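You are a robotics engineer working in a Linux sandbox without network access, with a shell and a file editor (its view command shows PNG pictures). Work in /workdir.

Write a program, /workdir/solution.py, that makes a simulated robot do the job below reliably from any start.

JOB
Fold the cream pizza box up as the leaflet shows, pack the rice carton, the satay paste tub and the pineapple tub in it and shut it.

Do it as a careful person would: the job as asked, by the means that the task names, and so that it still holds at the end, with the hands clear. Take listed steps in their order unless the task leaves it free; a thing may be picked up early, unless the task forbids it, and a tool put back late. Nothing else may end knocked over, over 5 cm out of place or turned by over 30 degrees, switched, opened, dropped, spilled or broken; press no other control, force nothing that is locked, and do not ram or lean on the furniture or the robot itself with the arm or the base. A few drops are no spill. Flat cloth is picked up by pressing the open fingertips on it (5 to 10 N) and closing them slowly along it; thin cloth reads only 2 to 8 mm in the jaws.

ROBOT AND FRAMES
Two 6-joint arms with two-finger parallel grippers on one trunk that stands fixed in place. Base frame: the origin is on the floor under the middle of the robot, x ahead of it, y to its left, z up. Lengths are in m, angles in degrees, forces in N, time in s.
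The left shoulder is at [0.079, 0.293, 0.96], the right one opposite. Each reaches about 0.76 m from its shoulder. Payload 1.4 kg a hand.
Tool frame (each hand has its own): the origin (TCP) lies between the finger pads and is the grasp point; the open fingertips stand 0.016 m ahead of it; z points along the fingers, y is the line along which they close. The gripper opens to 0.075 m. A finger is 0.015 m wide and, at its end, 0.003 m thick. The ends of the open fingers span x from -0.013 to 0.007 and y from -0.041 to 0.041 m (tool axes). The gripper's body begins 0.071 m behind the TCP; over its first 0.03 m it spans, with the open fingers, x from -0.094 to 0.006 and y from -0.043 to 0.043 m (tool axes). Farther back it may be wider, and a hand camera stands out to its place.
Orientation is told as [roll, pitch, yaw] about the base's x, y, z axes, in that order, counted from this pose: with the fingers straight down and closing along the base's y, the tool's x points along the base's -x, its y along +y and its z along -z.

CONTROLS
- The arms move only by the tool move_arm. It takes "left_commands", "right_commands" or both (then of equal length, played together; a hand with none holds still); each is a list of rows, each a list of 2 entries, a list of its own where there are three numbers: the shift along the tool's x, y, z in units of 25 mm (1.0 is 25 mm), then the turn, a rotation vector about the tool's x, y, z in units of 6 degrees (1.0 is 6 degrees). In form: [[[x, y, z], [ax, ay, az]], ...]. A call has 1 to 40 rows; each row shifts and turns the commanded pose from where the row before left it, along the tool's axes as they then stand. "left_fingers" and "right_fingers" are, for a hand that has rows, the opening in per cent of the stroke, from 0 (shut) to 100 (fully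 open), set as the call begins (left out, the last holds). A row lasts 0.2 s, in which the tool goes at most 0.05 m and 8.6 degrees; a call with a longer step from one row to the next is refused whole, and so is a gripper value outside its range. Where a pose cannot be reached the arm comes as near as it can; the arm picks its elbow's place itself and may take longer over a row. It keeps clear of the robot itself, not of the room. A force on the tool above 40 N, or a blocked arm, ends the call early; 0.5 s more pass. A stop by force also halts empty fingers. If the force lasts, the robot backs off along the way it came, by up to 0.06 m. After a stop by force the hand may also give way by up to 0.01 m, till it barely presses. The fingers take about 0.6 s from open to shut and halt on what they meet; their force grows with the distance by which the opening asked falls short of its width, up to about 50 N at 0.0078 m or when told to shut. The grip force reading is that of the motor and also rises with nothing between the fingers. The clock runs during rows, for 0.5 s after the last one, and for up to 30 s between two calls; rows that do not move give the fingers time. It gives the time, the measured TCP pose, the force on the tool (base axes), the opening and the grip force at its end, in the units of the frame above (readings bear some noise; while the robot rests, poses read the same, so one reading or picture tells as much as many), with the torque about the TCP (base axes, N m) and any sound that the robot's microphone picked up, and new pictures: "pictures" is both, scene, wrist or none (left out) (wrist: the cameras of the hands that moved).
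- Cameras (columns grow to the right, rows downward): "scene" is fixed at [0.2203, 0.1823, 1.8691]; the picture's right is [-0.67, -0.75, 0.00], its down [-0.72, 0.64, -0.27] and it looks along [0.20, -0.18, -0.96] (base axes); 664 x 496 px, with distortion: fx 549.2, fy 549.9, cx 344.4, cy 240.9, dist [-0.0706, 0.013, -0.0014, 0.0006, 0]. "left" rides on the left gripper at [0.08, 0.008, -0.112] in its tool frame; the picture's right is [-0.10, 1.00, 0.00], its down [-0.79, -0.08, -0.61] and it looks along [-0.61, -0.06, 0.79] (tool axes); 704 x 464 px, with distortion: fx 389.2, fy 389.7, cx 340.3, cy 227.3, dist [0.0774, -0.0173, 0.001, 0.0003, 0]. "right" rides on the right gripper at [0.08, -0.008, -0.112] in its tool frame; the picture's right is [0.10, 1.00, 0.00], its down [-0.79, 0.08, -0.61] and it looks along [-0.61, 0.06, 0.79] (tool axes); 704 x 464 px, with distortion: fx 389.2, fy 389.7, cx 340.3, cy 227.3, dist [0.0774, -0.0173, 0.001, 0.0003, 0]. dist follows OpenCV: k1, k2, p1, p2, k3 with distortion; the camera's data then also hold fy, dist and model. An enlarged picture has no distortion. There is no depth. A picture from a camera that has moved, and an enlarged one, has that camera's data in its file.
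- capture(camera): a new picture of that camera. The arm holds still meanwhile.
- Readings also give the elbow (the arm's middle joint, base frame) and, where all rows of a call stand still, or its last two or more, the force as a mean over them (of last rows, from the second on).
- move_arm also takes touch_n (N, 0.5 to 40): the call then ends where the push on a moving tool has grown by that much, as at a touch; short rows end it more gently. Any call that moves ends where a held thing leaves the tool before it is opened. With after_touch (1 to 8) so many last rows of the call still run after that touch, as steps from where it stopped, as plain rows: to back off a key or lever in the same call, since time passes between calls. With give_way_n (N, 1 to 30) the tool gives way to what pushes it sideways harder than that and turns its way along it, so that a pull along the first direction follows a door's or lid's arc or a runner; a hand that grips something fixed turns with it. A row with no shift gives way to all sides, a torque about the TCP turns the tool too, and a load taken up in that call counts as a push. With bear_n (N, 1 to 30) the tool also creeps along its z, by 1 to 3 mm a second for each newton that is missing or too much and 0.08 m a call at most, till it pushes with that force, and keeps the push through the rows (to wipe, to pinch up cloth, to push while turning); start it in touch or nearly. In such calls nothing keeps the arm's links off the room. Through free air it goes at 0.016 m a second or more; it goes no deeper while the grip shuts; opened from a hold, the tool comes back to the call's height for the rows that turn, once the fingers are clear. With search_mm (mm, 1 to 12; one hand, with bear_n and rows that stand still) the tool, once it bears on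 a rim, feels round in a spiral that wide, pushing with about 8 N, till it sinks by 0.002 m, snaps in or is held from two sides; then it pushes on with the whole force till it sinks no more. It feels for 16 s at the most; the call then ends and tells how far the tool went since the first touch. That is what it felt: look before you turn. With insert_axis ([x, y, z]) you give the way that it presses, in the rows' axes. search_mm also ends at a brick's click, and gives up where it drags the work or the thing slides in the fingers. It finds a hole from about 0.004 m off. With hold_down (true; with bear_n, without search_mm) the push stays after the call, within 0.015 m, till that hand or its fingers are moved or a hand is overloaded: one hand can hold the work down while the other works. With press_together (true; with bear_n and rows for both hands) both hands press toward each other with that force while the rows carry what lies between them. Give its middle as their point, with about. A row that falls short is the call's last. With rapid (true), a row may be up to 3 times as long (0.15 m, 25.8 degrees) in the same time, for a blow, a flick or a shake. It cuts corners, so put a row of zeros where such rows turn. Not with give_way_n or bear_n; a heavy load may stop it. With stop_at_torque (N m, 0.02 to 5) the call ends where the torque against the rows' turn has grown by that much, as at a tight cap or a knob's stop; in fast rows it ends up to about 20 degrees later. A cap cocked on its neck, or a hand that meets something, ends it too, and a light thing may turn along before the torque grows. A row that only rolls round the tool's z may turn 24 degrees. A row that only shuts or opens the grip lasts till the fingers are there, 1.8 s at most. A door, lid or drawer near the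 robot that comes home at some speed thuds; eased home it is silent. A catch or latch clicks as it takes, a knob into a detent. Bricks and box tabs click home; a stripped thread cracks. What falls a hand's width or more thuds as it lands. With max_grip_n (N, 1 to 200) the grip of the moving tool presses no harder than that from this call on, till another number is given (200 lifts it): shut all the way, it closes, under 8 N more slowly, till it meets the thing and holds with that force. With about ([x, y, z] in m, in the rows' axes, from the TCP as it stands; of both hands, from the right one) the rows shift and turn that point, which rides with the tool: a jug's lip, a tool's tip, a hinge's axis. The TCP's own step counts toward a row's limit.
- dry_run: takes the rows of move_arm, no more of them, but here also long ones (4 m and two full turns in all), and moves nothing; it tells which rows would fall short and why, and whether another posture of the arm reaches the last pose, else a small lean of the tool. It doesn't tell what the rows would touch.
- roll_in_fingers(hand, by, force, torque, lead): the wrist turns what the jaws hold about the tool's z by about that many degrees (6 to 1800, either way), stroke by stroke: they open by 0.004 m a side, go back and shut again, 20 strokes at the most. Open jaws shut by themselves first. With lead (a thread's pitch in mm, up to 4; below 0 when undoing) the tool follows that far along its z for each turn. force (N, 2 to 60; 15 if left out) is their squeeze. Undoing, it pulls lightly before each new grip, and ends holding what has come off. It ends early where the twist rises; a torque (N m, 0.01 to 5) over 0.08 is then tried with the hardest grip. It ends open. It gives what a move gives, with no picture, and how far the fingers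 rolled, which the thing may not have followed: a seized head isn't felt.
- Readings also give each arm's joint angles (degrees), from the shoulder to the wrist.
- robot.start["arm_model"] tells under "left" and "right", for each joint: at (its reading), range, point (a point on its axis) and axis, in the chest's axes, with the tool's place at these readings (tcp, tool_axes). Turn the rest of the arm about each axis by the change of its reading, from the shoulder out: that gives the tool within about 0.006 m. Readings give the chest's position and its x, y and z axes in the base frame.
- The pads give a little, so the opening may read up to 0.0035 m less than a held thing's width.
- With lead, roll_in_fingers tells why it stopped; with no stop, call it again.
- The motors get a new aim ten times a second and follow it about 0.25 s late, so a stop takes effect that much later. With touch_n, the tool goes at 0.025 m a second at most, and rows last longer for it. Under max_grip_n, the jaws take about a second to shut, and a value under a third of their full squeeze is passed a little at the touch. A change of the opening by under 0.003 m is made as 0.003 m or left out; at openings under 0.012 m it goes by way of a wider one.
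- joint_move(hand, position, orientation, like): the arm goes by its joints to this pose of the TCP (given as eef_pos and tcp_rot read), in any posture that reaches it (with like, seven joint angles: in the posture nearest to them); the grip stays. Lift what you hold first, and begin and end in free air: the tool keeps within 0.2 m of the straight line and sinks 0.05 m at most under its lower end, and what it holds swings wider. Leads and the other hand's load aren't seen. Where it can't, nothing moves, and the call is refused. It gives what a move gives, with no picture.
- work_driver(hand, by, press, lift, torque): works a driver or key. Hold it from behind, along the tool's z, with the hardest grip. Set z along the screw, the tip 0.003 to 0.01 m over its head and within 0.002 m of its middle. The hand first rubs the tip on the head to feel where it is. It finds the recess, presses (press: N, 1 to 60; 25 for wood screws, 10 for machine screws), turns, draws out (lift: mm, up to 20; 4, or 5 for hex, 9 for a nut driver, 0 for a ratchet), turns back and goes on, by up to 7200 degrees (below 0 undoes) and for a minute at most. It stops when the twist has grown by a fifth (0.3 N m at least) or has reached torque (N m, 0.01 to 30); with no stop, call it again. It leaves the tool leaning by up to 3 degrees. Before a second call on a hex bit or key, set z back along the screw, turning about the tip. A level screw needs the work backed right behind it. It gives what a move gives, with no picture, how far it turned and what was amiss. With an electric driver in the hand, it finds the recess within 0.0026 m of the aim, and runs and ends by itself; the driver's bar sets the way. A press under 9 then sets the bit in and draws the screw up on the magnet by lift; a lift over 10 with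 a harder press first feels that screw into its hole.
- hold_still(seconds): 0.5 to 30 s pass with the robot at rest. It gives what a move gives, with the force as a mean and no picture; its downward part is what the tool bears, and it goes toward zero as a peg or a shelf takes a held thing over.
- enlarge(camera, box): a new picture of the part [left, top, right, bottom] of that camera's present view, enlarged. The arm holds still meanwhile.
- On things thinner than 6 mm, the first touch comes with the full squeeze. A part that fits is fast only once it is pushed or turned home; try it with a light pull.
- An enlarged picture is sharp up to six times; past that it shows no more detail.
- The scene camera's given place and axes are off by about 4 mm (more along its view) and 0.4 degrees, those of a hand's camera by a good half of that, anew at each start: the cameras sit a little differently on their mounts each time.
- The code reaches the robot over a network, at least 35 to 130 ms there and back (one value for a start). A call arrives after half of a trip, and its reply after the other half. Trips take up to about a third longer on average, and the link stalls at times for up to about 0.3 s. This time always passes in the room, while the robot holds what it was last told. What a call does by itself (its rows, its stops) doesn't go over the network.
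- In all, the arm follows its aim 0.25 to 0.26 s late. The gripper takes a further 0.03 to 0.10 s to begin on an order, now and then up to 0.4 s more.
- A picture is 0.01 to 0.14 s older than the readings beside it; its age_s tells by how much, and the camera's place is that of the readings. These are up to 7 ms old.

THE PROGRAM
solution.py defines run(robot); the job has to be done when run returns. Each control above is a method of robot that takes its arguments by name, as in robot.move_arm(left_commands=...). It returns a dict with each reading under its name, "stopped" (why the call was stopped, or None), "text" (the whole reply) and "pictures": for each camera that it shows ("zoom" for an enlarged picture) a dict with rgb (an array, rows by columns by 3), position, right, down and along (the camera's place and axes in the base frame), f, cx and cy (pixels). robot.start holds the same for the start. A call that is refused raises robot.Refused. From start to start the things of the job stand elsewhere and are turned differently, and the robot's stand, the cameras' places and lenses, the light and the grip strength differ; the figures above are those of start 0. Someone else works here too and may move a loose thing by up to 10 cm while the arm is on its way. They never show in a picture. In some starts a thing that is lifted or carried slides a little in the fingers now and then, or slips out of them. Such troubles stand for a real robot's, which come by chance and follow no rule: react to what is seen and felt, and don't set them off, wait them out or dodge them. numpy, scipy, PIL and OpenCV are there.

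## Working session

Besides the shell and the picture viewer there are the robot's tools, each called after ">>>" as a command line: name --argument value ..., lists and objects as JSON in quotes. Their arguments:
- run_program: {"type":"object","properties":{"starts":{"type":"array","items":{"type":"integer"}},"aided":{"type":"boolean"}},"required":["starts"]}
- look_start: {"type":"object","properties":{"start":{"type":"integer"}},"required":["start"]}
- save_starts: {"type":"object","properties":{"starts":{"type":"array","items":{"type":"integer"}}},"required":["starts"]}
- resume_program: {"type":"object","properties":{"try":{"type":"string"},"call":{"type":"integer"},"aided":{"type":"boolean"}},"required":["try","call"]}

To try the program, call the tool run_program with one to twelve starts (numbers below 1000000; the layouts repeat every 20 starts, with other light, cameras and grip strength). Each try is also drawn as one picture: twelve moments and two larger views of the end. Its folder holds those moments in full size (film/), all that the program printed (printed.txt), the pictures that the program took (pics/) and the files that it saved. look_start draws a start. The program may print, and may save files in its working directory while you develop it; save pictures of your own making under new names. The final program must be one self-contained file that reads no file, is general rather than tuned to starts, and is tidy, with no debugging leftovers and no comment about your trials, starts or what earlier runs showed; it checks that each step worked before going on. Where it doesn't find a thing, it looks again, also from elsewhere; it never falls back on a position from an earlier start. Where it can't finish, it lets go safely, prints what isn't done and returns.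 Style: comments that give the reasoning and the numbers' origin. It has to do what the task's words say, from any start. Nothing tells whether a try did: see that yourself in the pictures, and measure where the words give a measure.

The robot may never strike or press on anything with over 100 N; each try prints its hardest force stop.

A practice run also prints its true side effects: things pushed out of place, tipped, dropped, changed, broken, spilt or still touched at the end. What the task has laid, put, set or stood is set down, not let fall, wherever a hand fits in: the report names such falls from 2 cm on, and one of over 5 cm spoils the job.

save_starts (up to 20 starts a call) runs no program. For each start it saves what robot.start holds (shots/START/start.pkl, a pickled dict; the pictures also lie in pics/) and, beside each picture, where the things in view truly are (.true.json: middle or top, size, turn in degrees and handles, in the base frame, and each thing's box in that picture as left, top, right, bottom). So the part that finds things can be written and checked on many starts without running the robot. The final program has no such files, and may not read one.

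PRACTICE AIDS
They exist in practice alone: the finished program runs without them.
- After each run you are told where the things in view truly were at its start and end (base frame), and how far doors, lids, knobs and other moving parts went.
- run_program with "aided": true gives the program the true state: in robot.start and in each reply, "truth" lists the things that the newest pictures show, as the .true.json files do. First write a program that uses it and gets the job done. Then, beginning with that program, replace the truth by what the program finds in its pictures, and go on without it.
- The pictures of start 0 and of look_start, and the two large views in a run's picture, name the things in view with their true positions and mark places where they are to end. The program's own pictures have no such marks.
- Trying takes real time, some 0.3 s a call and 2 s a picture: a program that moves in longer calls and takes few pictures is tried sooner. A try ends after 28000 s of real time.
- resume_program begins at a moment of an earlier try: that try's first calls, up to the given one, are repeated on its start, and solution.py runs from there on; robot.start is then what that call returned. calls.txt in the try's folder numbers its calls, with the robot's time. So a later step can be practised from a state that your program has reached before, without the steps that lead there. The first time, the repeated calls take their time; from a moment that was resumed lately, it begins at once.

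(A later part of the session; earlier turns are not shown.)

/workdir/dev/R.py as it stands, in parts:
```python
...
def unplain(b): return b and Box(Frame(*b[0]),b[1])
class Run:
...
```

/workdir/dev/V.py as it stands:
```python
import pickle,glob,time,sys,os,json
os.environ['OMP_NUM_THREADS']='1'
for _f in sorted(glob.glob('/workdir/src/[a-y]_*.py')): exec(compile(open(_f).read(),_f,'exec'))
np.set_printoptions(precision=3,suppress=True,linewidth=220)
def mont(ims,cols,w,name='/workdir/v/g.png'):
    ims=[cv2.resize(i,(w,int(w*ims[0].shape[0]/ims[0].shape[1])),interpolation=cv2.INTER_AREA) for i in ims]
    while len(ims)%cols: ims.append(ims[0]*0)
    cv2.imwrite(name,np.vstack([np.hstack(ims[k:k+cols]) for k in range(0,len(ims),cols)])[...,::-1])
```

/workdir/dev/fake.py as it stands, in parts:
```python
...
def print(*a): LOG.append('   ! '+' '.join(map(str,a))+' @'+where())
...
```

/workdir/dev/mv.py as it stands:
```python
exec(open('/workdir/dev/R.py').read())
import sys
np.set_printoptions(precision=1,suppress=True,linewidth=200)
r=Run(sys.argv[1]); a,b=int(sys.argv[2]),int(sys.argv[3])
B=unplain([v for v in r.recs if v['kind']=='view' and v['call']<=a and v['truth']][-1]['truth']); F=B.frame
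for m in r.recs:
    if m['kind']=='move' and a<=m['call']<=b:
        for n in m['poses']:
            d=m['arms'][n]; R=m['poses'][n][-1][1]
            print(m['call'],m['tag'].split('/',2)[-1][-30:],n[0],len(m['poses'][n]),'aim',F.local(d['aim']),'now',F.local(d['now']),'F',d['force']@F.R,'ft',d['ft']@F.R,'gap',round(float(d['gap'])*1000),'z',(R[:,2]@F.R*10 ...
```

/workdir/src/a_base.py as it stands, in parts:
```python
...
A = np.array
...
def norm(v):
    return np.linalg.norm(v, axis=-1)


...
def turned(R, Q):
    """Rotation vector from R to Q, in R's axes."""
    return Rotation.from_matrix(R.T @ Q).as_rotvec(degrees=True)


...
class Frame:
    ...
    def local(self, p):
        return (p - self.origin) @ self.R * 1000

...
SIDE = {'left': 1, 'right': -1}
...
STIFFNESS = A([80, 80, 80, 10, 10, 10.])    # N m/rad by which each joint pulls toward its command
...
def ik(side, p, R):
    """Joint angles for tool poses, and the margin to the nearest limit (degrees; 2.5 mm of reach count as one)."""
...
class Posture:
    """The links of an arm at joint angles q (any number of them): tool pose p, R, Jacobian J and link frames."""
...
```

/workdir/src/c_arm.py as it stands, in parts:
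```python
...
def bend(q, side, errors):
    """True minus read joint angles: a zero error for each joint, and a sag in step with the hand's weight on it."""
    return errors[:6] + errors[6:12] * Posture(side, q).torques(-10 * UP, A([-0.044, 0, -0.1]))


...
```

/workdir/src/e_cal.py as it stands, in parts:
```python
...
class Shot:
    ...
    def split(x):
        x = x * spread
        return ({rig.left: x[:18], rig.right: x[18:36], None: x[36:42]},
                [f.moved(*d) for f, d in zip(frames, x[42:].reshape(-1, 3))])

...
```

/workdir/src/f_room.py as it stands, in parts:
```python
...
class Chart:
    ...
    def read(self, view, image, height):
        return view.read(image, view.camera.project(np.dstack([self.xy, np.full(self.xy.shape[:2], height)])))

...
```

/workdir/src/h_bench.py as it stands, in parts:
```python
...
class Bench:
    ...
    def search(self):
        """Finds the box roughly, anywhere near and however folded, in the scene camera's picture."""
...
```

```bash
cd /workdir; cat > /tmp/b1.py <<'E'
exec(open('/workdir/dev/R.py').read())
np.set_printoptions(precision=1,suppress=True,linewidth=200)
for name in sys.argv[1:]:
    r=Run(name); M=[m for m in r.recs if m['kind']=='move']
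    for k,m in enumerate(M):
        if m['text'] and 'held thing' not in m['text']:
            B=unplain([v for v in r.recs if v['kind']=='view' and v['call']<=m['call'] and v['truth']][-1]['truth']); F=B.frame
            print('==',name,m['call'],m['tag'],[l[:130] for l in m['text'].splitlines() if 'stopped' in l or 'short' in l][:2])
            for mm in M[k-2:k+1]:
              for n in mm['poses']:
                d=mm['arms'][n]; P=Posture(SIDE[n],d['q']); p,R=mm['poses'][n][-1]; qc=ik(SIDE[n],p,R)[0]
                print('  ',mm['call'],n[0],len(mm['poses'][n]),'aim',F.local(d['aim']).round(),'now',F.local(d['now']).round(),'F',(d['force']@F.R).round(),'ft',(d['ft']@F.R).round(),'cmd-now',round(norm(p-P.p)*1000),round(norm(turned(R,P.R))),'q',d['q'].round(),'dq',(qc-d['q']).round())
E
python3 /tmp/b1.py 094_start0 094_start1 094_start7 094_start4 094_start14 | cut -c1-260
```

```text
== 094_start0 267 fold_tray/raise_side/lead/push/play ['stopped in row 1 (right hand): the arm was blocked (hand on something outside); the commanded pose is now the measured one']
   265 r 9 aim [-123.  -19.    3.] now [-127.  -21.    3.] F [4. 0. 0.] ft [-5. -0.  2.] cmd-now 48 12 q [ 56.  47.  99.  -5.  71. -33.] dq [-0. -0. -1. -6.  6. -5.]
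   266 r 3 aim [-119.  -19.    5.] now [-125.  -21.    4.] F [6. 0. 4.] ft [-8. -3. -3.] cmd-now 92 18 q [ 56.  47.  99.  -5.  71. -33.] dq [-1. -2. -3. -9.  6. -5.]
   267 r 1 aim [-119.  -19.    5.] now [-132.  -19.    4.] F [6. 0. 4.] ft [-1. -1.  2.] cmd-now 101 20 q [ 56.  47.  98.  -3.  69. -33.] dq [ -1.  -2.  -3. -11.   8.  -6.]
== 094_start0 302 fold_tray/raise_side/lead/push/play ['stopped in row 1 (right hand): the arm was blocked (hand on something outside); the commanded pose is now the measured one']
   300 r 3 aim [-119.  -19.    5.] now [-123.  -21.    4.] F [ 6. -0.  5.] ft [-6.  0. -4.] cmd-now 87 17 q [ 59.  51.  85.  15.  79. -34.] dq [-1. -2. -3. -9.  7. -5.]
   301 r 1 aim [-119.  -19.    5.] now [-123.  -21.    3.] F [ 6. -0.  5.] ft [-8. -1. -6.] cmd-now 90 18 q [ 59.  51.  84.  16.  79. -34.] dq [ -1.  -2.  -3. -10.   7.  -5.]
   302 r 1 aim [-119.  -19.    5.] now [-131.  -20.    3.] F [ 6. -0.  5.] ft [ 0. -0.  3.] cmd-now 98 20 q [ 59.  52.  84.  17.  78. -34.] dq [ -1.  -2.  -2. -11.   9.  -6.]
== 094_start1 266 fold_tray/raise_side/play ['stopped in row 10 (right hand): the arm was blocked (hand on something outside); the commanded pose is now the measured one']
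   264 r 1 aim [ 44. -64.   2.] now [ 55. -59.  15.] F [-1.  0. -7.] ft [ 3. -5. 14.] cmd-now 106 22 q [ 47.  53.  84.   5.  66. -25.] dq [-1.  5.  2. 13. -5.  4.]
   265 r 1 aim [ 44. -64.   2.] now [ 55. -59.  15.] F [-1.  0. -7.] ft [ 3. -5. 13.] cmd-now 106 22 q [ 47.  53.  84.   5.  66. -25.] dq [-1.  5.  2. 13. -5.  4.]
   266 r 10 aim [ 44. -64.   7.] now [ 68. -53.  19.] F [  0.   0. -14.] ft [ 0.  1. -1.] cmd-now 150 30 q [ 46.  54.  83.   3.  67. -25.] dq [-2.  6.  3. 19.  1.  3.]
== 094_start1 337 fold_tray/raise_side/play ['stopped in row 11 (right hand): the arm was blocked (hand on something outside); the commanded pose is now the measured one']
   335 r 1 aim [-46. -20.   2.] now [-53. -11.  19.] F [ 1. -0. -7.] ft [-5. -3. 13.] cmd-now 111 18 q [ 62.  51.  89.  -5.  86. -15.] dq [-5.  5.  1. 10.  5.  0.]
   336 r 1 aim [-46. -20.   2.] now [-53. -11.  19.] F [ 1. -0. -7.] ft [-4. -3. 12.] cmd-now 111 18 q [ 62.  51.  89.  -5.  86. -15.] dq [-5.  5.  1. 10.  5.  0.]
   337 r 11 aim [-47. -20.   7.] now [-61.  -3.  24.] F [  0.   0. -14.] ft [-1.  0.  0.] cmd-now 163 29 q [ 62.  51.  89.  -6.  84. -14.] dq [-4.  7.  3. 19.  4. -0.]
== 094_start1 583 fold_tray/rock_tray/play ['stopped in row 23 (right hand): the arm was blocked; the commanded pose is now the measured one']
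   581 r 1 aim [-61. -84.  23.] now [-60. -83.  23.] F [0. 0. 0.] ft [0. 0. 0.] cmd-now 37 7 q [ 59.  56.  69.  41. 111.  55.] dq [-3.  1. -1.  6.  0.  2.]
   582 r 4 aim [-61. -84.  23.] now [-61. -84.  22.] F [0. 0. 0.] ft [-0. -1.  0.] cmd-now 36 7 q [ 59.  56.  69.  42. 111.  55.] dq [-3.  0. -1.  5.  0.  2.]
   583 r 23 aim [ -61. -103.   16.] now [-57. -97.  22.] F [ 0.  0. -9.] ft [-0.  0.  2.] cmd-now 114 23 q [ 45.  48. 127. -56.  75.  67.] dq [-4.  3.  2. 17.  2. -2.]
== 094_start7 55 lay_out/step/bring/slide/lead/push/play ['stopped in row 1 (right hand): the arm was blocked (hand on something outside); the commanded pose is now the measured one']
   53 r 1 aim [-77. -86.  -1.] now [-72. -85.   2.] F [-3.  2. -7.] ft [ 2. -1. 10.] cmd-now 67 10 q [ 50.  52.  90.  -1. 105.  18.] dq [ 2.  2.  3.  4. -4.  5.]
   54 r 1 aim [-77. -86.  -1.] now [-72. -85.   2.] F [-3.  2. -7.] ft [ 4. -1.  9.] cmd-now 70 11 q [ 50.  52.  91.  -2. 105.  18.] dq [ 2.  3.  2.  5. -4.  5.]
   55 r 1 aim [-77. -86.  -1.] now [-60. -89.  13.] F [-3.  2. -7.] ft [-0. -0.  1.] cmd-now 89 15 q [ 49.  51.  90.  -4. 106.  18.] dq [ 2.  3.  2.  8. -6.  5.]
== 094_start7 150 fold_tray/tip_blank/play ['right hand out of reach, approached as far as the arm can: row 16 (row 16: the arm would meet the other arm; short by 0.008 m and ']
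   148 r 10 aim [-135.   -1.    1.] now [-137.   -1.    4.] F [ 0.  0. -2.] ft [-1. -1.  5.] cmd-now 12 4 q [ 64.  54.  86.  -4.  88. -22.] dq [ 1.  1.  1. -4.  1.  4.]
   149 r 16 aim [-126.   -1.    1.] now [-124.   -5.    3.] F [ 7.  0. -2.] ft [-7. -4.  5.] cmd-now 43 11 q [ 63.  54.  86.  -3.  88. -23.] dq [-2.  1. -1. -7.  7.  2.]
   150 r 26 aim [-52.  -0. 160.] now [-100.   -8.   92.] F [ 4.  0. -2.] ft [-6. -2.  1.] cmd-now 107 10 q [ 60.  47.  75.  17.  86. -25.] dq [ -5.   1. -16.   7.   1.  -1.]
== 094_start7 151 fold_tray/back_off/play ['left hand out of reach, approached as far as the arm can: row 1 (row 1: the arm would meet the other arm; short by 0.01 m and 1.0 ']
   149 r 16 aim [-126.   -1.    1.] now [-124.   -5.    3.] F [ 7.  0. -2.] ft [-7. -4.  5.] cmd-now 43 11 q [ 63.  54.  86.  -3.  88. -23.] dq [-2.  1. -1. -7.  7.  2.]
   150 r 26 aim [-52.  -0. 160.] now [-100.   -8.   92.] F [ 4.  0. -2.] ft [-6. -2.  1.] cmd-now 107 10 q [ 60.  47.  75.  17.  86. -25.] dq [ -5.   1. -16.   7.   1.  -1.]
   151 l 9 aim [92. 52.  0.] now [92. 52.  0.] F [0. 0. 0.] ft [ 1.  1. 20.] cmd-now 9 4 q [ 2. 59. 68. 53. 90. 84.] dq [-1.  1. -1. -2. -1. -3.]
== 094_start7 152 fold_tray/back_off/play ['left hand out of reach, approached as far as the arm can: row 1 (row 1: the arm would meet the other arm; short by 0.01 m and 0.0 ']
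   150 r 26 aim [-52.  -0. 160.] now [-100.   -8.   92.] F [ 4.  0. -2.] ft [-6. -2.  1.] cmd-now 107 10 q [ 60.  47.  75.  17.  86. -25.] dq [ -5.   1. -16.   7.   1.  -1.]
   151 l 9 aim [92. 52.  0.] now [92. 52.  0.] F [0. 0. 0.] ft [ 1.  1. 20.] cmd-now 9 4 q [ 2. 59. 68. 53. 90. 84.] dq [-1.  1. -1. -2. -1. -3.]
   152 l 6 aim [92. 51. 60.] now [92. 52.  0.] F [0. 0. 0.] ft [ 0. -0. 20.] cmd-now 60 4 q [ 2. 59. 68. 53. 90. 84.] dq [-1. -5. -5.  8. -1. -3.]
== 094_start7 334 fold_tray/raise_side/lead/push/play ['stopped in row 1 (right hand): the arm was blocked (hand on something outside); the commanded pose is now the measured one']
   332 r 1 aim [-110.  -23.   15.] now [-117.  -22.   11.] F [5. 0. 3.] ft [-9. -4.  1.] cmd-now 87 17 q [ 58.  48.  95.  -1.  70. -34.] dq [ -1.  -1.  -2. -12.   6.   2.]
   333 r 1 aim [-110.  -23.   15.] now [-116.  -22.   13.] F [5. 0. 3.] ft [-10.  -5.   2.] cmd-now 90 18 q [ 58.  48.  94.  -0.  70. -34.] dq [ -2.  -2.  -2. -13.   6.   2.]
   334 r 1 aim [-110.  -23.   15.] now [-130.  -26.   11.] F [5. 0. 3.] ft [-1. -0.  1.] cmd-now 106 22 q [ 58.  48.  95.   2.  68. -33.] dq [ -2.  -2.  -2. -16.   9.   1.]
== 094_start7 1009 fold_lid/fold_flap/held_plan/carry/make_room/rest/go/play ['left hand out of reach, approached as far as the arm can: row 6 (row 6: the arm would meet the other arm; short by 0.014 m and 5.0']
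   1004 l 13 aim [-66. 295. 203.] now [-68. 294. 203.] F [0. 0. 0.] ft [ 0. -1.  2.] cmd-now 8 2 q [ 61. -20. 118.  76. 136. -64.] dq [-1. -1. -0. -3. -2. -4.]
   1006 l 9 aim [-141.  117.  128.] now [-141.  120.  126.] F [0. 0. 0.] ft [-0.  1.  0.] cmd-now 10 2 q [ 75.  33. 103.  74. 146. -72.] dq [-1.  0. -1. -2. -1. -4.]
   1009 l 29 aim [  9. 505.  34.] now [-54. 144. 174.] F [0. 0. 0.] ft [ 0.  2. -1.] cmd-now 401 169 q [ 59.  25.  98.  69. 147. -57.] dq [-110.  -41.   17.   -6.  -58.   54.]
== 094_start7 1011 fold_lid/fold_flap/held_plan/carry/make_room/rest/go/play ['left hand out of reach, approached as far as the arm can: row 1 (row 1: the arm would meet the other arm; short by 0.021 m and 6.0']
   1006 l 9 aim [-141.  117.  128.] now [-141.  120.  126.] F [0. 0. 0.] ft [-0.  1.  0.] cmd-now 10 2 q [ 75.  33. 103.  74. 146. -72.] dq [-1.  0. -1. -2. -1. -4.]
   1009 l 29 aim [  9. 505.  34.] now [-54. 144. 174.] F [0. 0. 0.] ft [ 0.  2. -1.] cmd-now 401 169 q [ 59.  25.  98.  69. 147. -57.] dq [-110.  -41.   17.   -6.  -58.   54.]
   1011 l 27 aim [  9. 505.  34.] now [-53. 144. 174.] F [0. 0. 0.] ft [-1. -1.  0.] cmd-now 400 169 q [ 59.  25.  98.  69. 147. -57.] dq [-110.  -40.   17.   -5.  -58.   54.]
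== 094_start7 1012 fold_lid/back_off/play ['left hand out of reach, approached as far as the arm can: row 12 (row 12: joint 6 at its end (1 is at the shoulder); short by 0.00']
   1009 l 29 aim [  9. 505.  34.] now [-54. 144. 174.] F [0. 0. 0.] ft [ 0.  2. -1.] cmd-now 401 169 q [ 59.  25.  98.  69. 147. -57.] dq [-110.  -41.   17.   -6.  -58.   54.]
   1011 l 27 aim [  9. 505.  34.] now [-53. 144. 174.] F [0. 0. 0.] ft [-1. -1.  0.] cmd-now 400 169 q [ 59.  25.  98.  69. 147. -57.] dq [-110.  -40.   17.   -5.  -58.   54.]
   1012 l 40 aim [-53. 144. 174.] now [-62. 250. 147.] F [0. 0. 0.] ft [ 2.  2. -0.] cmd-now 111 48 q [  62.  -23.  140.   55.  143. -114.] dq [ -5.  47. -43.  13.   2.  58.]
== 094_start7 1013 fold_lid/back_off/grip/push/play ['left hand out of reach, approached as far as the arm can: row 1 (row 1: joint 6 at its end (1 is at the shoulder); short by 0.004 ']
   1011 l 27 aim [  9. 505.  34.] now [-53. 144. 174.] F [0. 0. 0.] ft [-1. -1.  0.] cmd-now 400 169 q [ 59.  25.  98.  69. 147. -57.] dq [-110.  -40.   17.   -5.  -58.   54.]
   1012 l 40 aim [-53. 144. 174.] now [-62. 250. 147.] F [0. 0. 0.] ft [ 2.  2. -0.] cmd-now 111 48 q [  62.  -23.  140.   55.  143. -114.] dq [ -5.  47. -43.  13.   2.  58.]
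   1013 l 4 aim [-53. 144. 174.] now [-67. 248. 144.] F [0. 0. 0.] ft [ 0.  0. -0.] cmd-now 119 46 q [  64.  -22.  140.   56.  142. -114.] dq [ -5.  47. -43.  11.   3.  53.]
== 094_start4 143 fold_tray/tip_blank/play ['right hand out of reach, approached as far as the arm can: row 20 (row 20: the arm would meet the other arm; short by 0.007 m and ']
   141 r 8 aim [-136.   -0.    1.] now [-136.    1.    4.] F [ 0.  0. -2.] ft [-1. -1.  5.] cmd-now 9 2 q [ 69.  43. 101.   3.  95. -19.] dq [ 0.  0.  1. -2. -1.  1.]
   142 r 14 aim [-127.   -0.    1.] now [-119.   -3.    4.] F [ 7.  0. -2.] ft [-8. -1.  2.] cmd-now 30 7 q [ 67.  43. 101.   3.  96. -20.] dq [-2.  0.  0. -4.  5.  0.]
   143 r 28 aim [-52.   0. 160.] now [-67.  -7. 123.] F [ 4.  0. -2.] ft [-3. -1.  0.] cmd-now 58 5 q [ 61.  34.  86.  29.  93. -26.] dq [-4. -0. -8.  3. -1. -1.]
== 094_start14 91 fold_tray/tip_blank/play ['right hand out of reach, approached as far as the arm can: row 15 (row 15: the arm would meet the other arm; short by 0.007 m and ']
   89 r 6 aim [-135.    0.    1.] now [-136.    0.    4.] F [ 0.  0. -2.] ft [-1.  1.  6.] cmd-now 11 2 q [ 64.  37. 109.  15.  97. -25.] dq [-0.  1.  1. -1. -1.  1.]
   90 r 13 aim [-126.    0.    1.] now [-123.   -2.    4.] F [ 7. -0. -2.] ft [-7.  0.  4.] cmd-now 33 7 q [ 63.  37. 108.  15.  97. -27.] dq [-2.  0. -0. -5.  5. -1.]
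   91 r 27 aim [-52.   0. 160.] now [-68.  -0. 105.] F [ 4. -0. -2.] ft [-0.  0. -0.] cmd-now 69 2 q [ 58.  29.  96.  32. 100. -32.] dq [ -5.   1. -16.  14.  -4.  -4.]
```

```bash
cd /workdir; cat > /tmp/b2.py <<'E'
exec(open('/workdir/dev/R.py').read())
np.set_printoptions(precision=1,suppress=True,linewidth=200)
rows=[]
for d in sorted(glob.glob('/workdir/runs/094*')+glob.glob('/workdir/runs/089*')):
    r=Run(d.split('/')[-1]); E=None; prev=None
    for m in r.recs:
        if m['kind']=='cal': E=m['errors']
        if m['kind']!='move' or E is None: continue
        blocked='blocked' in m['text']
        for n in m['poses']:
            if m['text'] and not blocked: continue
            if blocked and f'({n} hand)' not in m['text']: continue
            q=(prev if blocked and len(m['poses'][n])<3 else m)['arms'][n]['q']; e=E[n=='right']; qr=q-bend(q,SIDE[n],e); qr=q-bend(qr,SIDE[n],e); P=Posture(SIDE[n],qr)
            p,R=m['poses'][n][-1]; qc=ik(SIDE[n],p,R)[0]
            if blocked and len(m['poses'][n])>=3: P=Posture(SIDE[n],prev['arms'][n]['q']-bend(prev['arms'][n]['q'],SIDE[n],e)); qr=prev['arms'][n]['q']-bend(prev['arms'][n]['q'],SIDE[n],e)
            rows.append((blocked,norm(p-P.p)*1000,norm(turned(R,P.R)),*(qc-qr),r.name,m['call'],n[0],m['tag'].split('/',1)[-1][:26],len(m['poses'][n]),m['arms'][n]['ft'] if not blocked else prev['arms'][n]['ft']))
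        prev=m
f=lambda x:print(int(x[0]),f'{x[1]:.0f} mm {x[2]:.1f} deg',A(x[3:9]),*x[9:14],x[14].round())
for x in rows:
    if x[0]: f(x)
ok=[x for x in rows if not x[0]]
for key,nm in ((lambda x:x[1],'pos'),(lambda x:x[2],'rot'),(lambda x:abs(x[6]),'j4'),(lambda x:abs(x[7]),'j5'),(lambda x:abs(x[8]),'j6')):
    print(nm)
    for x in sorted(ok,key=key)[::-1][:4]: f(x)
E
python3 /tmp/b2.py; grep -n "STIFFNESS" src/a_base.py; sed -n '/def pull/,/^$/p' src/a_base.py
```

```text
1 80 mm 13.5 deg [-2.1 -1.2 -3.7 -6.7  3.9 -2.3] 094_start0 267 r raise_side/lead/push/play 1 [-8. -4. -3.]
1 77 mm 13.8 deg [-2.3 -1.5 -2.5 -8.   4.9 -1.7] 094_start0 302 r raise_side/lead/push/play 1 [-8. -2. -6.]
1 125 mm 21.8 deg [ 0.4  6.6  3.4 11.3  1.6  1.1] 094_start1 266 r raise_side/play 10 [ 2. -5. 13.]
1 133 mm 21.9 deg [-0.3  6.7  3.4 11.6  2.7 -1.2] 094_start1 337 r raise_side/play 11 [-5. -2. 12.]
1 119 mm 45.1 deg [-14.9  -4.3  61.  -85.2 -33.5   7.7] 094_start1 583 r rock_tray/play 23 [-0. -1.  0.]
1 96 mm 17.0 deg [ 0.9  3.6  2.1 10.7 -4.4  0.8] 094_start7 55 r step/bring/slide/lead/push 1 [4. 1. 9.]
1 78 mm 15.4 deg [-2.6 -1.1 -1.2 -9.6  6.9 -2.3] 094_start7 334 r raise_side/lead/push/play 1 [-9. -6.  2.]
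pos
0 117 mm 15.5 deg [-1.4  7.9  3.8  3.4  1.7  0.8] 094_start7 263 r raise_side/held_down/play 10 [-6. -1. 20.]
0 116 mm 16.5 deg [-0.9  7.8  3.4  5.  -2.5  0.7] 089_start13 158 r raise_side/held_down/play 9 [-3.  1. 21.]
0 114 mm 15.4 deg [-1.1  7.7  3.8  3.6  1.1  0.7] 094_start0 202 r raise_side/held_down/play 9 [-4.  1. 21.]
0 113 mm 16.4 deg [-0.2  7.2  4.4  3.9 -5.4  1.2] 094_start0 178 r tip_blank/held_down/play 9 [-1. -0. 21.]
rot
0 105 mm 47.8 deg [ -8.3  43.  -40.1  11.2   3.5  51.7] 094_start7 1014 l back_off/play 6 [-1.  2. -1.]
0 102 mm 21.0 deg [ 1.5  5.2  3.4 11.  -0.8  2. ] 094_start14 202 r raise_side/lead/push/play 1 [ 5. -2. 13.]
0 103 mm 21.0 deg [ 1.5  5.1  3.7 10.9 -0.8  2. ] 094_start14 201 r raise_side/lead/push/play 1 [ 3. -3. 15.]
0 108 mm 20.1 deg [ 0.3  5.2  3.3 10.3  2.9  1.9] 094_start4 255 r raise_side/play 9 [ 2.  1. 13.]
j4
0 62 mm 2.6 deg [ -5.1   0.8 -14.5  14.6  -3.9  -4.5] 089_start11 125 r back_off/play 6 [ 0.  0. -1.]
0 54 mm 3.4 deg [ -4.8  -1.  -11.3  14.3  -4.   -4. ] 089_start11 124 r back_off/grip/push/play 4 [ 0. -0.  0.]
0 54 mm 3.2 deg [ -4.7  -1.  -11.1  14.   -3.8  -4.1] 089_start11 123 r back_off/play 7 [-0. -1.  0.]
0 79 mm 1.6 deg [-0.8 -9.4 -4.5 14.  -1.6 -0.6] 089_start13 568 l look_afresh/look/views_of/ 2 [-0.  2.  4.]
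j5
0 83 mm 17.3 deg [ 0.1  5.   3.   0.1 15.9 -3.7] 094_start12 264 l raise_side/held_down/play 8 [ 4. -2. 21.]
0 88 mm 17.2 deg [ 0.3  5.8  2.7  1.  15.3 -3.7] 089_start13 215 l raise_side/held_down/play 8 [ 2. -1. 22.]
0 81 mm 17.0 deg [ 0.7  5.3  2.9  0.8 15.1 -3.3] 094_start4 273 l raise_side/held_down/play 8 [ 2. -0. 23.]
0 84 mm 16.1 deg [ 0.5  5.9  2.7 -1.7 14.9 -3.7] 094_start0 294 l raise_side/held_down/play 8 [ 3.  2. 22.]
j6
0 105 mm 47.8 deg [ -8.3  43.  -40.1  11.2   3.5  51.7] 094_start7 1014 l back_off/play 6 [-1.  2. -1.]
0 66 mm 2.3 deg [ -5.8  -0.  -13.6  13.8  -4.3  -5.2] 094_start14 96 r back_off/play 6 [-1. -1. -0.]
0 57 mm 2.7 deg [-5.1 -1.8 -9.9 12.4 -4.1 -4.9] 094_start14 95 r back_off/grip/push/play 4 [-0.  0.  1.]
0 6 mm 5.3 deg [ 0.6  0.5 -0.5  0.3  0.5 -4.8] 094_start7 972 l fold_wing/play 29 [0. 3. 2.]
159:STIFFNESS = A([80, 80, 80, 10, 10, 10.])    # N m/rad by which each joint pulls toward its command
218:        return np.degrees(self.torques(force, tip) / STIFFNESS)
    def pull(self, force, tip):
        """How far the joints' commands must lie beyond this posture for that push."""
        return np.degrees(self.torques(force, tip) / STIFFNESS)
```

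```bash
cd /workdir; cat > /tmp/b3.py <<'E'
exec(open('/workdir/dev/R.py').read())
np.set_printoptions(precision=1,suppress=True,linewidth=200)
rows=[]
for d in sorted(glob.glob('/workdir/runs/0[6-9]*/rec.pkl')):
    try: r=Run(d.split('/')[-2])
    except Exception: continue
    E=None; prev=None
    for m in r.recs:
        if m['kind']=='cal': E=m['errors']
        if m['kind']!='move' or E is None: continue
        blocked='blocked' in m['text']
        for n in m['poses']:
            if m['text'] and not blocked: continue
            if blocked and f'({n} hand)' not in m['text']: continue
            q=(prev if blocked else m)['arms'][n]['q']; e=E[n=='right']; qr=q-bend(q,SIDE[n],e); qr=q-bend(qr,SIDE[n],e); P=Posture(SIDE[n],qr)
            k=int(re.search(r'row (\d+)',m['text']).group(1))-1 if blocked else -1
            p,R=m['poses'][n][k]
            if norm(p-P.p)<.05 and not blocked: continue
            qc=ik(SIDE[n],p,R)[0]; tq=STIFFNESS*np.radians(qc-qr)
            rows.append((blocked,(p-P.p)*1000,(p-P.p)@P.R*1000,norm(turned(R,P.R)),qc-qr,f"{r.name} {m['call']} {n[0]} {m['tag'].split('/',1)[-1][:20]} {k+1}/{len(m['poses'][n])}",(prev if blocked else m)['arms'][n]['ft'],np.linalg.solve(P.J.T,tq),re.search(r'blocked[^;]*',m['text']).group(0)[7:20] if blocked else ''))
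        prev=m
pickle.dump(rows,open('/tmp/blk.pkl','wb'))
f=lambda x:print(int(x[0]),'d',x[1].round(),f'{norm(x[1]):.0f} h {norm(x[1][:2]):.0f} tool',x[2].round(),f'{x[3]:.0f}deg',x[4].round(),x[5],'ft',x[6].round(),x[8])
for x in rows:
    if x[0]: f(x)
ok=[x for x in rows if not x[0] and 'back_off' not in x[5] and 'look' not in x[5]]; print(len(ok))
for key,nm in ((lambda x:norm(x[1][:2]),'hor'),(lambda x:norm(x[2][:2]),'tool lateral'),(lambda x:-x[4][3],'j4 neg')):
    print(nm)
    for x in sorted(ok,key=key)[::-1][:5]: f(x)
E
python3 /tmp/b3.py | cut -c1-200
```

```text
1 d [56. 23. 52.] 80 h 61 tool [-39. -68. -16.] 13deg [-2. -1. -4. -7.  4. -2.] 094_start0 267 r raise_side/lead/push 1/1 ft [-8. -4. -3.]  (hand on som
1 d [58. 22. 47.] 77 h 62 tool [-29. -69. -21.] 14deg [-2. -2. -2. -8.  5. -2.] 094_start0 302 r raise_side/lead/push 1/1 ft [-8. -2. -6.]  (hand on som
1 d [-69. -66. -80.] 124 h 95 tool [116.  42.  14.] 22deg [ 0.  7.  3. 11.  2.  1.] 094_start1 266 r raise_side/play 10/10 ft [ 2. -5. 13.]  (hand on som
1 d [-41. -89. -89.] 132 h 98 tool [131.  18.   5.] 22deg [-0.  7.  3. 12.  3. -1.] 094_start1 337 r raise_side/play 11/11 ft [-5. -2. 12.]  (hand on som
1 d [-36. -67. -91.] 118 h 76 tool [ 66. -63.  75.] 45deg [-15.  -4.  61. -85. -33.   8.] 094_start1 583 r rock_tray/play 23/23 ft [-0. -1.  0.] 
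1 d [-59. -38. -64.] 96 h 71 tool [ 94. -16.  -6.] 17deg [ 1.  4.  2. 11. -4.  1.] 094_start7 55 r step/bring/slide/lea 1/1 ft [4. 1. 9.]  (hand on som
1 d [64. 13. 43.] 78 h 65 tool [-31. -70. -17.] 15deg [ -3.  -1.  -1. -10.   7.  -2.] 094_start7 334 r raise_side/lead/push 1/1 ft [-9. -6.  2.]  (hand on som
384
hor
0 d [-87. -29. -47.] 103 h 91 tool [62. 80. 17.] 21deg [ 2.  5.  4. 11. -1.  2.] 094_start14 201 r raise_side/lead/push 0/1 ft [ 3. -3. 15.] 
0 d [-86. -29. -47.] 102 h 91 tool [62. 80. 17.] 21deg [ 2.  5.  3. 11. -1.  2.] 094_start14 202 r raise_side/lead/push 0/1 ft [ 5. -2. 13.] 
0 d [-85.  25. -44.] 99 h 89 tool [ 50. -83.  20.] 20deg [ 1.  5.  4. 10.  1.  2.] 089_start11 232 l raise_side/lead/push 0/1 ft [ 4.  2. 15.] 
0 d [-85.  25. -44.] 99 h 89 tool [ 50. -83.  20.] 20deg [ 1.  5.  4. 10.  1.  2.] 089_start11 231 l raise_side/lead/push 0/1 ft [ 3.  3. 15.] 
0 d [-86.  20. -37.] 96 h 88 tool [-10.  89.  36.] 19deg [ 1.  5.  4. 10.  2. -2.] 065_start0 197 l raise_side/lead/play 0/1 ft [ 5. -0. 14.] 
tool lateral
0 d [-25. -75. -83.] 115 h 80 tool [110.  34.   1.] 19deg [-1.  6.  3.  8.  7. -2.] 065_start0 264 r raise_side/play 0/13 ft [-2. -1. 17.] 
0 d [-62. -57. -68.] 108 h 84 tool [88. 61.  9.] 20deg [ 0.  5.  3. 10.  3.  2.] 094_start4 255 r raise_side/play 0/9 ft [ 2.  1. 13.] 
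0 d [-68. -45. -64.] 104 h 82 tool [80. 65. 12.] 19deg [1. 4. 4. 9. 2. 2.] 094_start12 246 r raise_side/play 0/9 ft [ 2.  1. 11.] 
0 d [-87. -29. -47.] 103 h 91 tool [62. 80. 17.] 21deg [ 2.  5.  4. 11. -1.  2.] 094_start14 201 r raise_side/lead/push 0/1 ft [ 3. -3. 15.] 
0 d [-74. -35. -61.] 103 h 82 tool [69. 73. 19.] 18deg [ 2.  5.  3.  9. -2.  2.] 094_start4 254 r raise_side/lead/push 0/1 ft [ 4. -4. 13.] 
j4 neg
0 d [62. 21. 40.] 77 h 66 tool [-31. -69. -16.] 15deg [ -2.  -1.  -2. -11.   6.  -2.] 094_start7 374 r raise_side/lead/push 0/1 ft [-8. -4.  3.] 
0 d [54. 23. 33.] 67 h 58 tool [-29. -59. -10.] 14deg [ -2.  -0.  -1. -10.   5.  -2.] 094_start7 370 r raise_side/lead/push 0/1 ft [-9. -5.  2.] 
0 d [64. 21. 41.] 79 h 68 tool [-31. -71. -16.] 15deg [ -2.  -0.  -2. -10.   6.  -2.] 094_start7 375 r raise_side/lead/push 0/1 ft [-9. -5.  2.] 
0 d [56. 22. 35.] 70 h 60 tool [-30. -62. -12.] 14deg [ -2.  -0.  -1. -10.   5.  -2.] 094_start7 371 r raise_side/lead/push 0/1 ft [-7. -5.  2.] 
0 d [60. 21. 38.] 75 h 64 tool [-30. -67. -14.] 15deg [ -2.  -1.  -2. -10.   5.  -2.] 094_start7 373 r raise_side/lead/push 0/1 ft [-9. -4.  2.] 
```

```bash
cd /workdir; cat > /tmp/b4.py <<'E'
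exec(open('/workdir/dev/R.py').read())
np.set_printoptions(precision=1,suppress=True,linewidth=200)
rows=[]
for d in sorted(glob.glob('/workdir/runs/0[6-9]*/rec.pkl')):
    try: r=Run(d.split('/')[-2])
    except Exception: continue
    E=None; prev=None
    for m in r.recs:
        if m['kind']=='cal': E=m['errors']
        if m['kind']!='move' or E is None: continue
        blocked='blocked' in m['text']
        for n in m['poses']:
            if m['text'] and not blocked or prev is None: continue
            if blocked and f'({n} hand)' not in m['text']: continue
            def rd(mm):
                q=mm['arms'][n]['q']; e=E[n=='right']; qr=q-bend(q,SIDE[n],e); qr=q-bend(qr,SIDE[n],e); return Posture(SIDE[n],qr)
            P0,P1=rd(prev),rd(m); p,R=m['poses'][n][-1]; p0,R0=m['first'][n]
            if norm(p-P1.p)<.06 and not blocked: continue
            rows.append((blocked,norm(p0-P0.p)*1000,norm(p-P0.p)*1000,norm(p-P1.p)*1000,norm(p-p0)*1000,norm(P1.p-P0.p)*1000,norm(turned(R0,P0.R)),norm(turned(R,P0.R)),len(m['poses'][n]),f"{r.name} {m['call']} {n[0]} {m['tag'].split('/',1)[-1][:20]}",m['arms'][n]['gap'],m['arms'][n]['force']))
        prev=m
f=lambda x:print(int(x[0]),'before %.0f new-vs-before %.0f after %.0f | step %.0f moved %.0f | rot %.0f %.0f rows %d'%x[1:9],x[9],f'gap {x[10]*1000:.0f}',x[11].round())
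for x in rows:
    if x[0]: f(x)
ok=[x for x in rows if not x[0] and x[8]==1 and 'back_off' not in x[9]]; print(len(ok))
for x in sorted(ok,key=lambda x:-x[2])[:22:2]: f(x)
print()
for x in sorted(ok,key=lambda x:-x[4])[:6]: f(x)
E
python3 /tmp/b4.py | cut -c1-200; grep -n -B1 -A6 "^267\|^ *267" runs/094_start0/calls.txt | cut -c1-300 | head -12
```

```text
1 before 76 new-vs-before 80 after 86 | step 4 moved 7 | rot 13 13 rows 1 094_start0 267 r raise_side/lead/push gap 45 [6. 0. 4.]
1 before 74 new-vs-before 77 after 83 | step 3 moved 7 | rot 13 14 rows 1 094_start0 302 r raise_side/lead/push gap 45 [6. 0. 5.]
1 before 99 new-vs-before 124 after 135 | step 45 moved 14 | rot 17 22 rows 10 094_start1 266 r raise_side/play gap 45 [ -0.  -0. -14.]
1 before 83 new-vs-before 132 after 141 | step 60 moved 12 | rot 13 22 rows 11 094_start1 337 r raise_side/play gap 45 [ -0.  -0. -14.]
1 before 4 new-vs-before 118 after 91 | step 116 moved 31 | rot 0 45 rows 23 094_start1 583 r rock_tray/play gap 2 [-0. -0. -9.]
1 before 92 new-vs-before 96 after 111 | step 3 moved 17 | rot 16 17 rows 1 094_start7 55 r step/bring/slide/lea gap 0 [-4.  0. -7.]
1 before 74 new-vs-before 78 after 91 | step 5 moved 14 | rot 15 15 rows 1 094_start7 334 r raise_side/lead/push gap 45 [5. 1. 3.]
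157
0 before 92 new-vs-before 103 after 103 | step 11 moved 1 | rot 16 19 rows 1 094_start4 254 r raise_side/lead/push gap 45 [-1. -0. -7.]
0 before 96 new-vs-before 103 after 103 | step 7 moved 0 | rot 20 21 rows 1 094_start14 201 r raise_side/lead/push gap 45 [-1.  0. -7.]
0 before 91 new-vs-before 100 after 98 | step 9 moved 1 | rot 16 17 rows 1 094_start1 263 r raise_side/lead/push gap 45 [-1.  0. -7.]
0 before 99 new-vs-before 99 after 99 | step 0 moved 0 | rot 20 20 rows 1 089_start11 231 l raise_side/lead/push gap 45 [-1. -0. -7.]
0 before 98 new-vs-before 98 after 99 | step 0 moved 0 | rot 17 17 rows 1 094_start1 264 r raise_side/lead/push gap 45 [-1.  0. -7.]
0 before 85 new-vs-before 97 after 96 | step 14 moved 1 | rot 16 19 rows 1 065_start0 197 l raise_side/lead/play gap 45 [-1.  0. -7.]
0 before 96 new-vs-before 96 after 96 | step 0 moved 0 | rot 18 18 rows 1 094_start12 245 r raise_side/lead/push gap 45 [-1. -0. -7.]
0 before 82 new-vs-before 94 after 92 | step 12 moved 2 | rot 14 17 rows 1 094_start4 253 r raise_side/lead/push gap 45 [-1. -0. -7.]
0 before 81 new-vs-before 92 after 91 | step 11 moved 1 | rot 14 16 rows 1 094_start1 262 r raise_side/lead/push gap 45 [-1.  0. -7.]
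0 before 81 new-vs-before 92 after 91 | step 11 moved 1 | rot 17 19 rows 1 094_start14 199 r raise_side/lead/push gap 46 [-1.  0. -7.]
0 before 84 new-vs-before 90 after 89 | step 7 moved 1 | rot 18 19 rows 1 094_start7 301 l raise_side/lead/push gap 45 [-1. -0. -7.]

0 before 56 new-vs-before 66 after 63 | step 19 moved 4 | rot 6 5 rows 1 094_start7 403 r raise_side/lead/push gap 45 [ 1.  0. -7.]
0 before 48 new-vs-before 64 after 60 | step 19 moved 4 | rot 4 6 rows 1 094_start12 310 r raise_side/lead/push gap 45 [ 1. -0. -7.]
0 before 50 new-vs-before 69 after 67 | step 19 moved 2 | rot 8 11 rows 1 094_start12 514 r curl_front/lead/push gap 0 [ 0. -2. -8.]
0 before 77 new-vs-before 92 after 61 | step 16 moved 31 | rot 15 16 rows 1 094_start7 377 r raise_side/lead/push gap 46 [6. 1. 2.]
0 before 73 new-vs-before 86 after 85 | step 14 moved 2 | rot 13 17 rows 1 065_start0 196 l raise_side/lead/play gap 45 [-1.  0. -7.]
0 before 62 new-vs-before 72 after 71 | step 14 moved 2 | rot 11 13 rows 1 094_start12 241 r raise_side/lead/push gap 45 [-1. -0. -7.]
266-266 471.3 s move_arm
267:267 472.6 s move_arm
268-268 473.5 s move_arm
269-269 475.4 s move_arm
270-270 476.2 s move_arm
271-271 478.0 s move_arm
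272-272 479.9 s move_arm
273-273 480.7 s move_arm
```

```bash
cd /workdir; cat > /tmp/b5.py <<'E'
import pickle,numpy as np
np.set_printoptions(precision=1,suppress=True,linewidth=200); norm=np.linalg.norm
rows=[x for x in pickle.load(open('/tmp/blk.pkl','rb')) if 'back_off' not in x[5] and 'look' not in x[5] and 'rest' not in x[5]]
for nm,key in (('F',lambda x:norm(x[6])),('dz',lambda x:x[1][2]),('dx',lambda x:x[1][0]),('tz',lambda x:x[2][2])):
    v=np.array([key(x) for x in rows]); e=np.linspace(v.min(),v.max()+.01,11); print(nm)
    print('  '+' | '.join(f'{a:.0f}: {max([norm(x[1]) for x,k in zip(rows,v) if a<=k<b and not x[0]],default=0):.0f}'+''.join(f' B{norm(x[1]):.0f}' for x,k in zip(rows,v) if a<=k<b and x[0]) for a,b in zip(e,e[1:])))
E
python3 /tmp/b5.py; python3 dev/mv.py 094_start7 46 55 | cut -c1-200;  python3 dev/mv.py 094_start7 366 380 | cut -c1-200
```

```text
F
  1: 0 B118 | 3: 58 | 6: 87 | 8: 95 B80 B77 B96 | 10: 104 B78 | 13: 108 B124 B132 | 15: 103 | 17: 115 | 19: 117 | 22: 108
dz
  -95: 117 B124 B132 B118 | -80: 108 | -65: 104 B96 | -51: 103 | -36: 84 | -21: 58 | -6: 52 | 8: 66 | 23: 83 | 38: 79 B80 B77 B78
dx
  -87: 103 | -70: 108 B124 B96 | -54: 116 B132 | -37: 117 B118 | -21: 85 | -4: 83 | 12: 68 | 29: 60 | 46: 76 B80 B77 | 62: 83 B78
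tz
  -22: 83 B80 B77 B78 | -12: 92 B96 | -2: 115 B132 | 7: 108 B124 | 17: 103 | 27: 102 | 37: 76 | 46: 110 | 56: 117 | 66: 114 B118
46 bring/slide/play r 1 aim [   0. -110.   11.] now [   1.2 -110.9   16.6] F [0. 0. 0.] ft [ 1.3 -0.1  0.5] gap 0 z [ 7.1  0.3 -7.1] x [-7.1  0.8 -7. ]
47 bring/slide/settle/play r 1 aim [   0. -110.   11.] now [  -1.2 -109.4   11.6] F [0. 0. 0.] ft [-3.1 -1.3  0.6] gap 0 z [ 7.1  0.3 -7.1] x [-7.1  0.8 -7. ]
48 bring/slide/play l 20 aim [ -0. 215.   3.] now [  0.3 215.9   3.1] F [ 0.  0. -7.] ft [-1.7  1.   7.6] gap 0 z [ -0.    0.1 -10. ] x [ -0.4 -10.   -0.1]
48 bring/slide/play r 20 aim [   0. -110.    3.] now [  -1.3 -107.6    0.9] F [ 0.  0. -7.] ft [-0.5 -0.4  8.5] gap 0 z [ 5.8  0.  -8.1] x [-8.1  0.5 -5.8]
49 bring/slide/play l 12 aim [ 90.8 192.6   3. ] now [ 98.4 191.9   4.7] F [ 3.1 -1.8 -7. ] ft [-1.1  1.6  5. ] gap 0 z [  0.9  -0.3 -10. ] x [ -0.4 -10.    0.2]
49 bring/slide/play r 12 aim [-74.6 -87.2   3. ] now [-71.6 -85.6   2.4] F [-3.2  1.7 -7. ] ft [ 4.3 -1.   6.1] gap 0 z [ 5.2  0.3 -8.5] x [-8.5  0.2 -5.2]
50 bring/slide/lead/push/play l 1 aim [ 92.6 191.5  -1.2] now [ 99.6 190.9   4.3] F [ 3.1 -1.8 -7. ] ft [-4.7  2.1  9.5] gap 0 z [  0.9  -0.3 -10. ] x [ -0.4 -10.    0.3]
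51 bring/slide/lead/push/play l 1 aim [ 92.6 191.5  -1.2] now [ 99.5 191.    4.1] F [ 3.1 -1.8 -7. ] ft [-3.1  1.2  9.1] gap 0 z [  0.7  -0.3 -10. ] x [ -0.4 -10.    0.2]
52 bring/slide/lead/push/play l 1 aim [ 92.6 191.5  -1.2] now [ 99.5 190.5   3.5] F [ 3.1 -1.8 -7. ] ft [-4.9  3.9 12.1] gap 0 z [  0.5  -0.2 -10. ] x [ -0.5 -10.    0.2]
53 bring/slide/lead/push/play r 1 aim [-76.5 -86.2  -1.2] now [-71.7 -85.    1.6] F [-3.2  1.7 -7. ] ft [ 2.1 -1.1  9.9] gap 0 z [ 5.2  0.3 -8.5] x [-8.5  0.2 -5.2]
54 bring/slide/lead/push/play r 1 aim [-76.5 -86.2  -1.2] now [-72.4 -84.8   1.7] F [-3.2  1.7 -7. ] ft [ 4.2 -0.7  8.6] gap 0 z [ 5.1  0.3 -8.6] x [-8.6  0.2 -5.1]
55 bring/slide/lead/push/play r 1 aim [-76.5 -86.2  -1.2] now [-59.7 -88.6  12.5] F [-3.2  1.7 -7. ] ft [-0.1 -0.3  1. ] gap 0 z [ 4.9  0.3 -8.7] x [-8.7  0.2 -4.9]
366 lead/push/play r 3 aim [-117.2  -45.3    4.4] now [-118.1  -46.6    8.5] F [5.8 0.  4.3] ft [-7.9 -3.2 -0.5] gap 46 z [ 3.3  6.3 -7. ] x [ 1.2 -7.7 -6.3]
367 lead/push/play r 1 aim [-117.2  -45.3    4.4] now [-118.   -46.6    8.1] F [5.8 0.  4.3] ft [-8.5 -4.2  1.1] gap 46 z [ 3.3  6.3 -7. ] x [ 1.2 -7.6 -6.3]
368 lead/push/play r 1 aim [-117.2  -45.3    4.4] now [-117.8  -46.1    8. ] F [5.8 0.  4.3] ft [-6.4 -3.2  2.2] gap 46 z [ 3.4  6.3 -7. ] x [ 1.2 -7.6 -6.4]
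369 lead/push/play r 1 aim [-113.5  -45.3   10.1] now [-117.7  -46.3    7.9] F [5.6 0.  3.6] ft [-8.1 -3.3  3. ] gap 46 z [ 3.3  6.3 -7.1] x [ 1.1 -7.7 -6.3]
370 lead/push/play r 1 aim [-113.5  -45.3   10.1] now [-117.   -46.5    9.6] F [5.6 0.  3.6] ft [-9.4 -3.8  2. ] gap 46 z [ 3.3  6.3 -7. ] x [ 1.2 -7.7 -6.3]
371 lead/push/play r 1 aim [-113.5  -45.3   10.1] now [-116.8  -45.5    8.1] F [5.6 0.  3.6] ft [-7.8 -4.   2.3] gap 46 z [ 3.4  6.3 -7. ] x [ 1.2 -7.7 -6.3]
372 lead/push/play r 1 aim [-108.1  -45.3   17.4] now [-114.3  -46.3   12.3] F [5.3 0.  3.2] ft [-8.5 -2.9  1.4] gap 46 z [ 3.4  6.3 -7. ] x [ 1.2 -7.7 -6.3]
373 lead/push/play r 1 aim [-108.1  -45.3   17.4] now [-112.1  -46.    15.7] F [5.3 0.  3.2] ft [-9.6 -3.   1.9] gap 46 z [ 3.5  6.3 -6.9] x [ 1.2 -7.7 -6.3]
374 lead/push/play r 1 aim [-108.1  -45.3   17.4] now [-111.7  -46.1   15.5] F [5.3 0.  3.2] ft [-8.5 -2.7  3.1] gap 46 z [ 3.6  6.3 -6.9] x [ 1.2 -7.7 -6.3]
375 lead/push/play r 1 aim [-101.2  -45.2   23.5] now [-105.4  -46.6   21.9] F [5.2 0.  3. ] ft [-9.4 -4.   2.5] gap 46 z [ 3.7  6.2 -6.9] x [ 1.2 -7.7 -6.3]
376 lead/push/play r 1 aim [-101.2  -45.2   23.5] now [-104.1  -45.7   22.9] F [5.2 0.  3. ] ft [-8.3 -3.7  1.8] gap 46 z [ 3.7  6.2 -6.9] x [ 1.2 -7.7 -6.3]
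377 lead/push/play r 1 aim [-92.9 -45.1  29.7] now [-74.6 -45.   32.7] F [5.9 0.  2.3] ft [-7.5 -3.6 -1.6] gap 46 z [ 3.9  6.1 -6.9] x [ 1.3 -7.7 -6.2]
378 lead/push/play r 1 aim [-92.9 -45.1  29.7] now [-74.1 -44.1  33.2] F [5.9 0.  2.3] ft [-4.8 -1.1 -0.1] gap 45 z [ 3.5  6.2 -7. ] x [ 1.2 -7.8 -6.2]
379 lead/push/play r 1 aim [-92.9 -45.1  29.7] now [-75.5 -43.1  33.8] F [5.9 0.  2.3] ft [-2.   0.   0.1] gap 45 z [ 3.1  6.2 -7.2] x [ 1.1 -7.8 -6.2]
380 lead/push/play r 1 aim [-84.1 -45.1  35.1] now [-78.2 -44.   33.2] F [6.7 0.1 1.2] ft [-5.4 -1.9 -1.3] gap 45 z [ 2.9  6.  -7.5] x [ 1.  -7.9 -6. ]
```

```bash
cd /workdir; cat > /tmp/b6.py <<'E'
exec(open('/workdir/dev/R.py').read())
np.set_printoptions(precision=0,suppress=True,linewidth=200)
for name in sys.argv[1:]:
    r=Run(name); F=None
    for m in r.recs:
        if m['kind']=='view' and m['truth']: F=unplain(m['truth']).frame
        if m['kind']=='move' and m['tag'].endswith('tip_blank/play'):
            n=list(m['poses'])[0]; d=m['arms'][n]; o=m['arms']['left' if n=='right' else 'right']; P=F.local(d['now']); s=np.sign(F.local(o['aim'])[0])
            print(name[4:],m['call'],n[0],'now',P,'rise',round(np.degrees(np.arctan2(P[2],81.5-s*P[0]))),'r',round(np.hypot(P[2],81.5-s*P[0])),'ft',d['ft']@F.R,'z',Posture(SIDE[n],d['q']).R[:,2]@F.R*10,'hold',F.local(o['now']),end=' '); wait=1
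        if m['kind']=='track' and m['tag'].endswith('tip_blank/look/track'): print({k:round(v) for k,v in m['truth'][1].items() if 'side' in k})
E
python3 /tmp/b6.py 094_start0 094_start1 094_start10 094_start12 094_start4 094_start7 094_start14
```

```text
start0 116 r now [-25.  -8. 155.] rise 55 r 188 ft [-0. -1. -0.] z [ 2.  7. -7.] hold [93. 52. -1.] {'side-': 1, 'side+': 9}
start0 140 r now [-45. -60. 144.] rise 49 r 192 ft [-3. -1. -1.] z [ 2.  6. -7.] hold [94.  1. -0.] {'side-': 1, 'side+': 17}
start0 186 l now [ 35.   8. 149.] rise 52 r 189 ft [4. 1. 1.] z [-1. -7. -7.] hold [-99. -22.   1.] {'side-': 15, 'side+': 26}
start1 135 r now [-27.  -8. 154.] rise 55 r 189 ft [ 0. -1. -0.] z [ 2.  7. -7.] hold [94. 30.  0.] {'side-': 1, 'side+': 8}
start1 158 r now [-44. -57. 151.] rise 50 r 197 ft [-4. -2. -0.] z [ 1.  5. -9.] hold [97.  3.  1.] {'side-': 1, 'side+': 17}
start1 182 l now [ 37.  10. 148.] rise 51 r 190 ft [4. 0. 1.] z [-1. -7. -7.] hold [-97. -44.   3.] {'side-': 14, 'side+': 27}
start10 141 r now [-29.  -5. 158.] rise 55 r 193 ft [-1.  0. -1.] z [ 3.  5. -8.] hold [93. 33. -3.] {'side-': 1, 'side+': 6}
start10 164 r now [-46.  -8. 149.] rise 49 r 196 ft [-3. -1. -1.] z [ 2.  6. -7.] hold [93. 33. -4.] {'side-': 1, 'side+': 17}
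start10 187 l now [ 31.  33. 148.] rise 53 r 186 ft [ 4. -0. -1.] z [-2. -7. -7.] hold [-97.  28.   2.] {'side-': 16, 'side+': 24}
start12 138 r now [-25.  -3. 161.] rise 56 r 193 ft [-1. -1. -1.] z [ 3.  5. -8.] hold [93. 50.  1.] {'side-': 1, 'side+': 6}
start12 162 r now [-45.  -6. 148.] rise 49 r 195 ft [-2. -0. -1.] z [ 2.  6. -7.] hold [93. 29.  1.] {'side-': 1, 'side+': 17}
start12 185 l now [ 34.  30. 149.] rise 52 r 189 ft [ 3. -0.  1.] z [ -2.  -3. -10.] hold [-99.  31.  -0.] {'side-': 15, 'side+': 26}
start4 119 r now [-28.  -5. 157.] rise 55 r 191 ft [-0. -1. -0.] z [ 2.  7. -7.] hold [93. 33. -1.] {'side-': 1, 'side+': 9}
start4 143 r now [-67.  -7. 123.] rise 40 r 193 ft [-3. -1.  0.] z [ 2.  5. -8.] hold [92. 54.  2.] start4 196 l now [ 37.  34. 149.] rise 52 r 190 ft [ 4. -1.  0.] z [ -2.  -3. -10.] hold [-97.  31.   2.] {'side-': 16, 'side+': 19}
start7 150 r now [-100.   -8.   92.] rise 27 r 203 ft [-6. -2.  1.] z [ 2.  6. -8.] hold [92. 52.  0.] start7 180 r now [-45. -58. 146.] rise 49 r 193 ft [-3. -1. -0.] z [ 2.  6. -7.] hold [95.  3.  4.] {'side-': 1, 'side+': 17}
start7 247 l now [ 34.   9. 149.] rise 52 r 189 ft [ 4. -1.  0.] z [-1. -7. -7.] hold [-100.  -41.   -0.] {'side-': 15, 'side+': 27}
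start14 91 r now [-68.  -0. 105.] rise 35 r 183 ft [-0.  0. -0.] z [ 3.  3. -9.] hold [95. 52.  0.] start14 120 r now [-45.  -7. 154.] rise 51 r 200 ft [-4. -0. -0.] z [ 2.  5. -8.] hold [94. 30. -0.] {'side-': 1, 'side+': 17}
start14 144 l now [ 36.  60. 146.] rise 51 r 187 ft [ 5. -1.  1.] z [-1. -7. -7.] hold [-97.  28.   1.] {'side-': 15, 'side+': 26}
```

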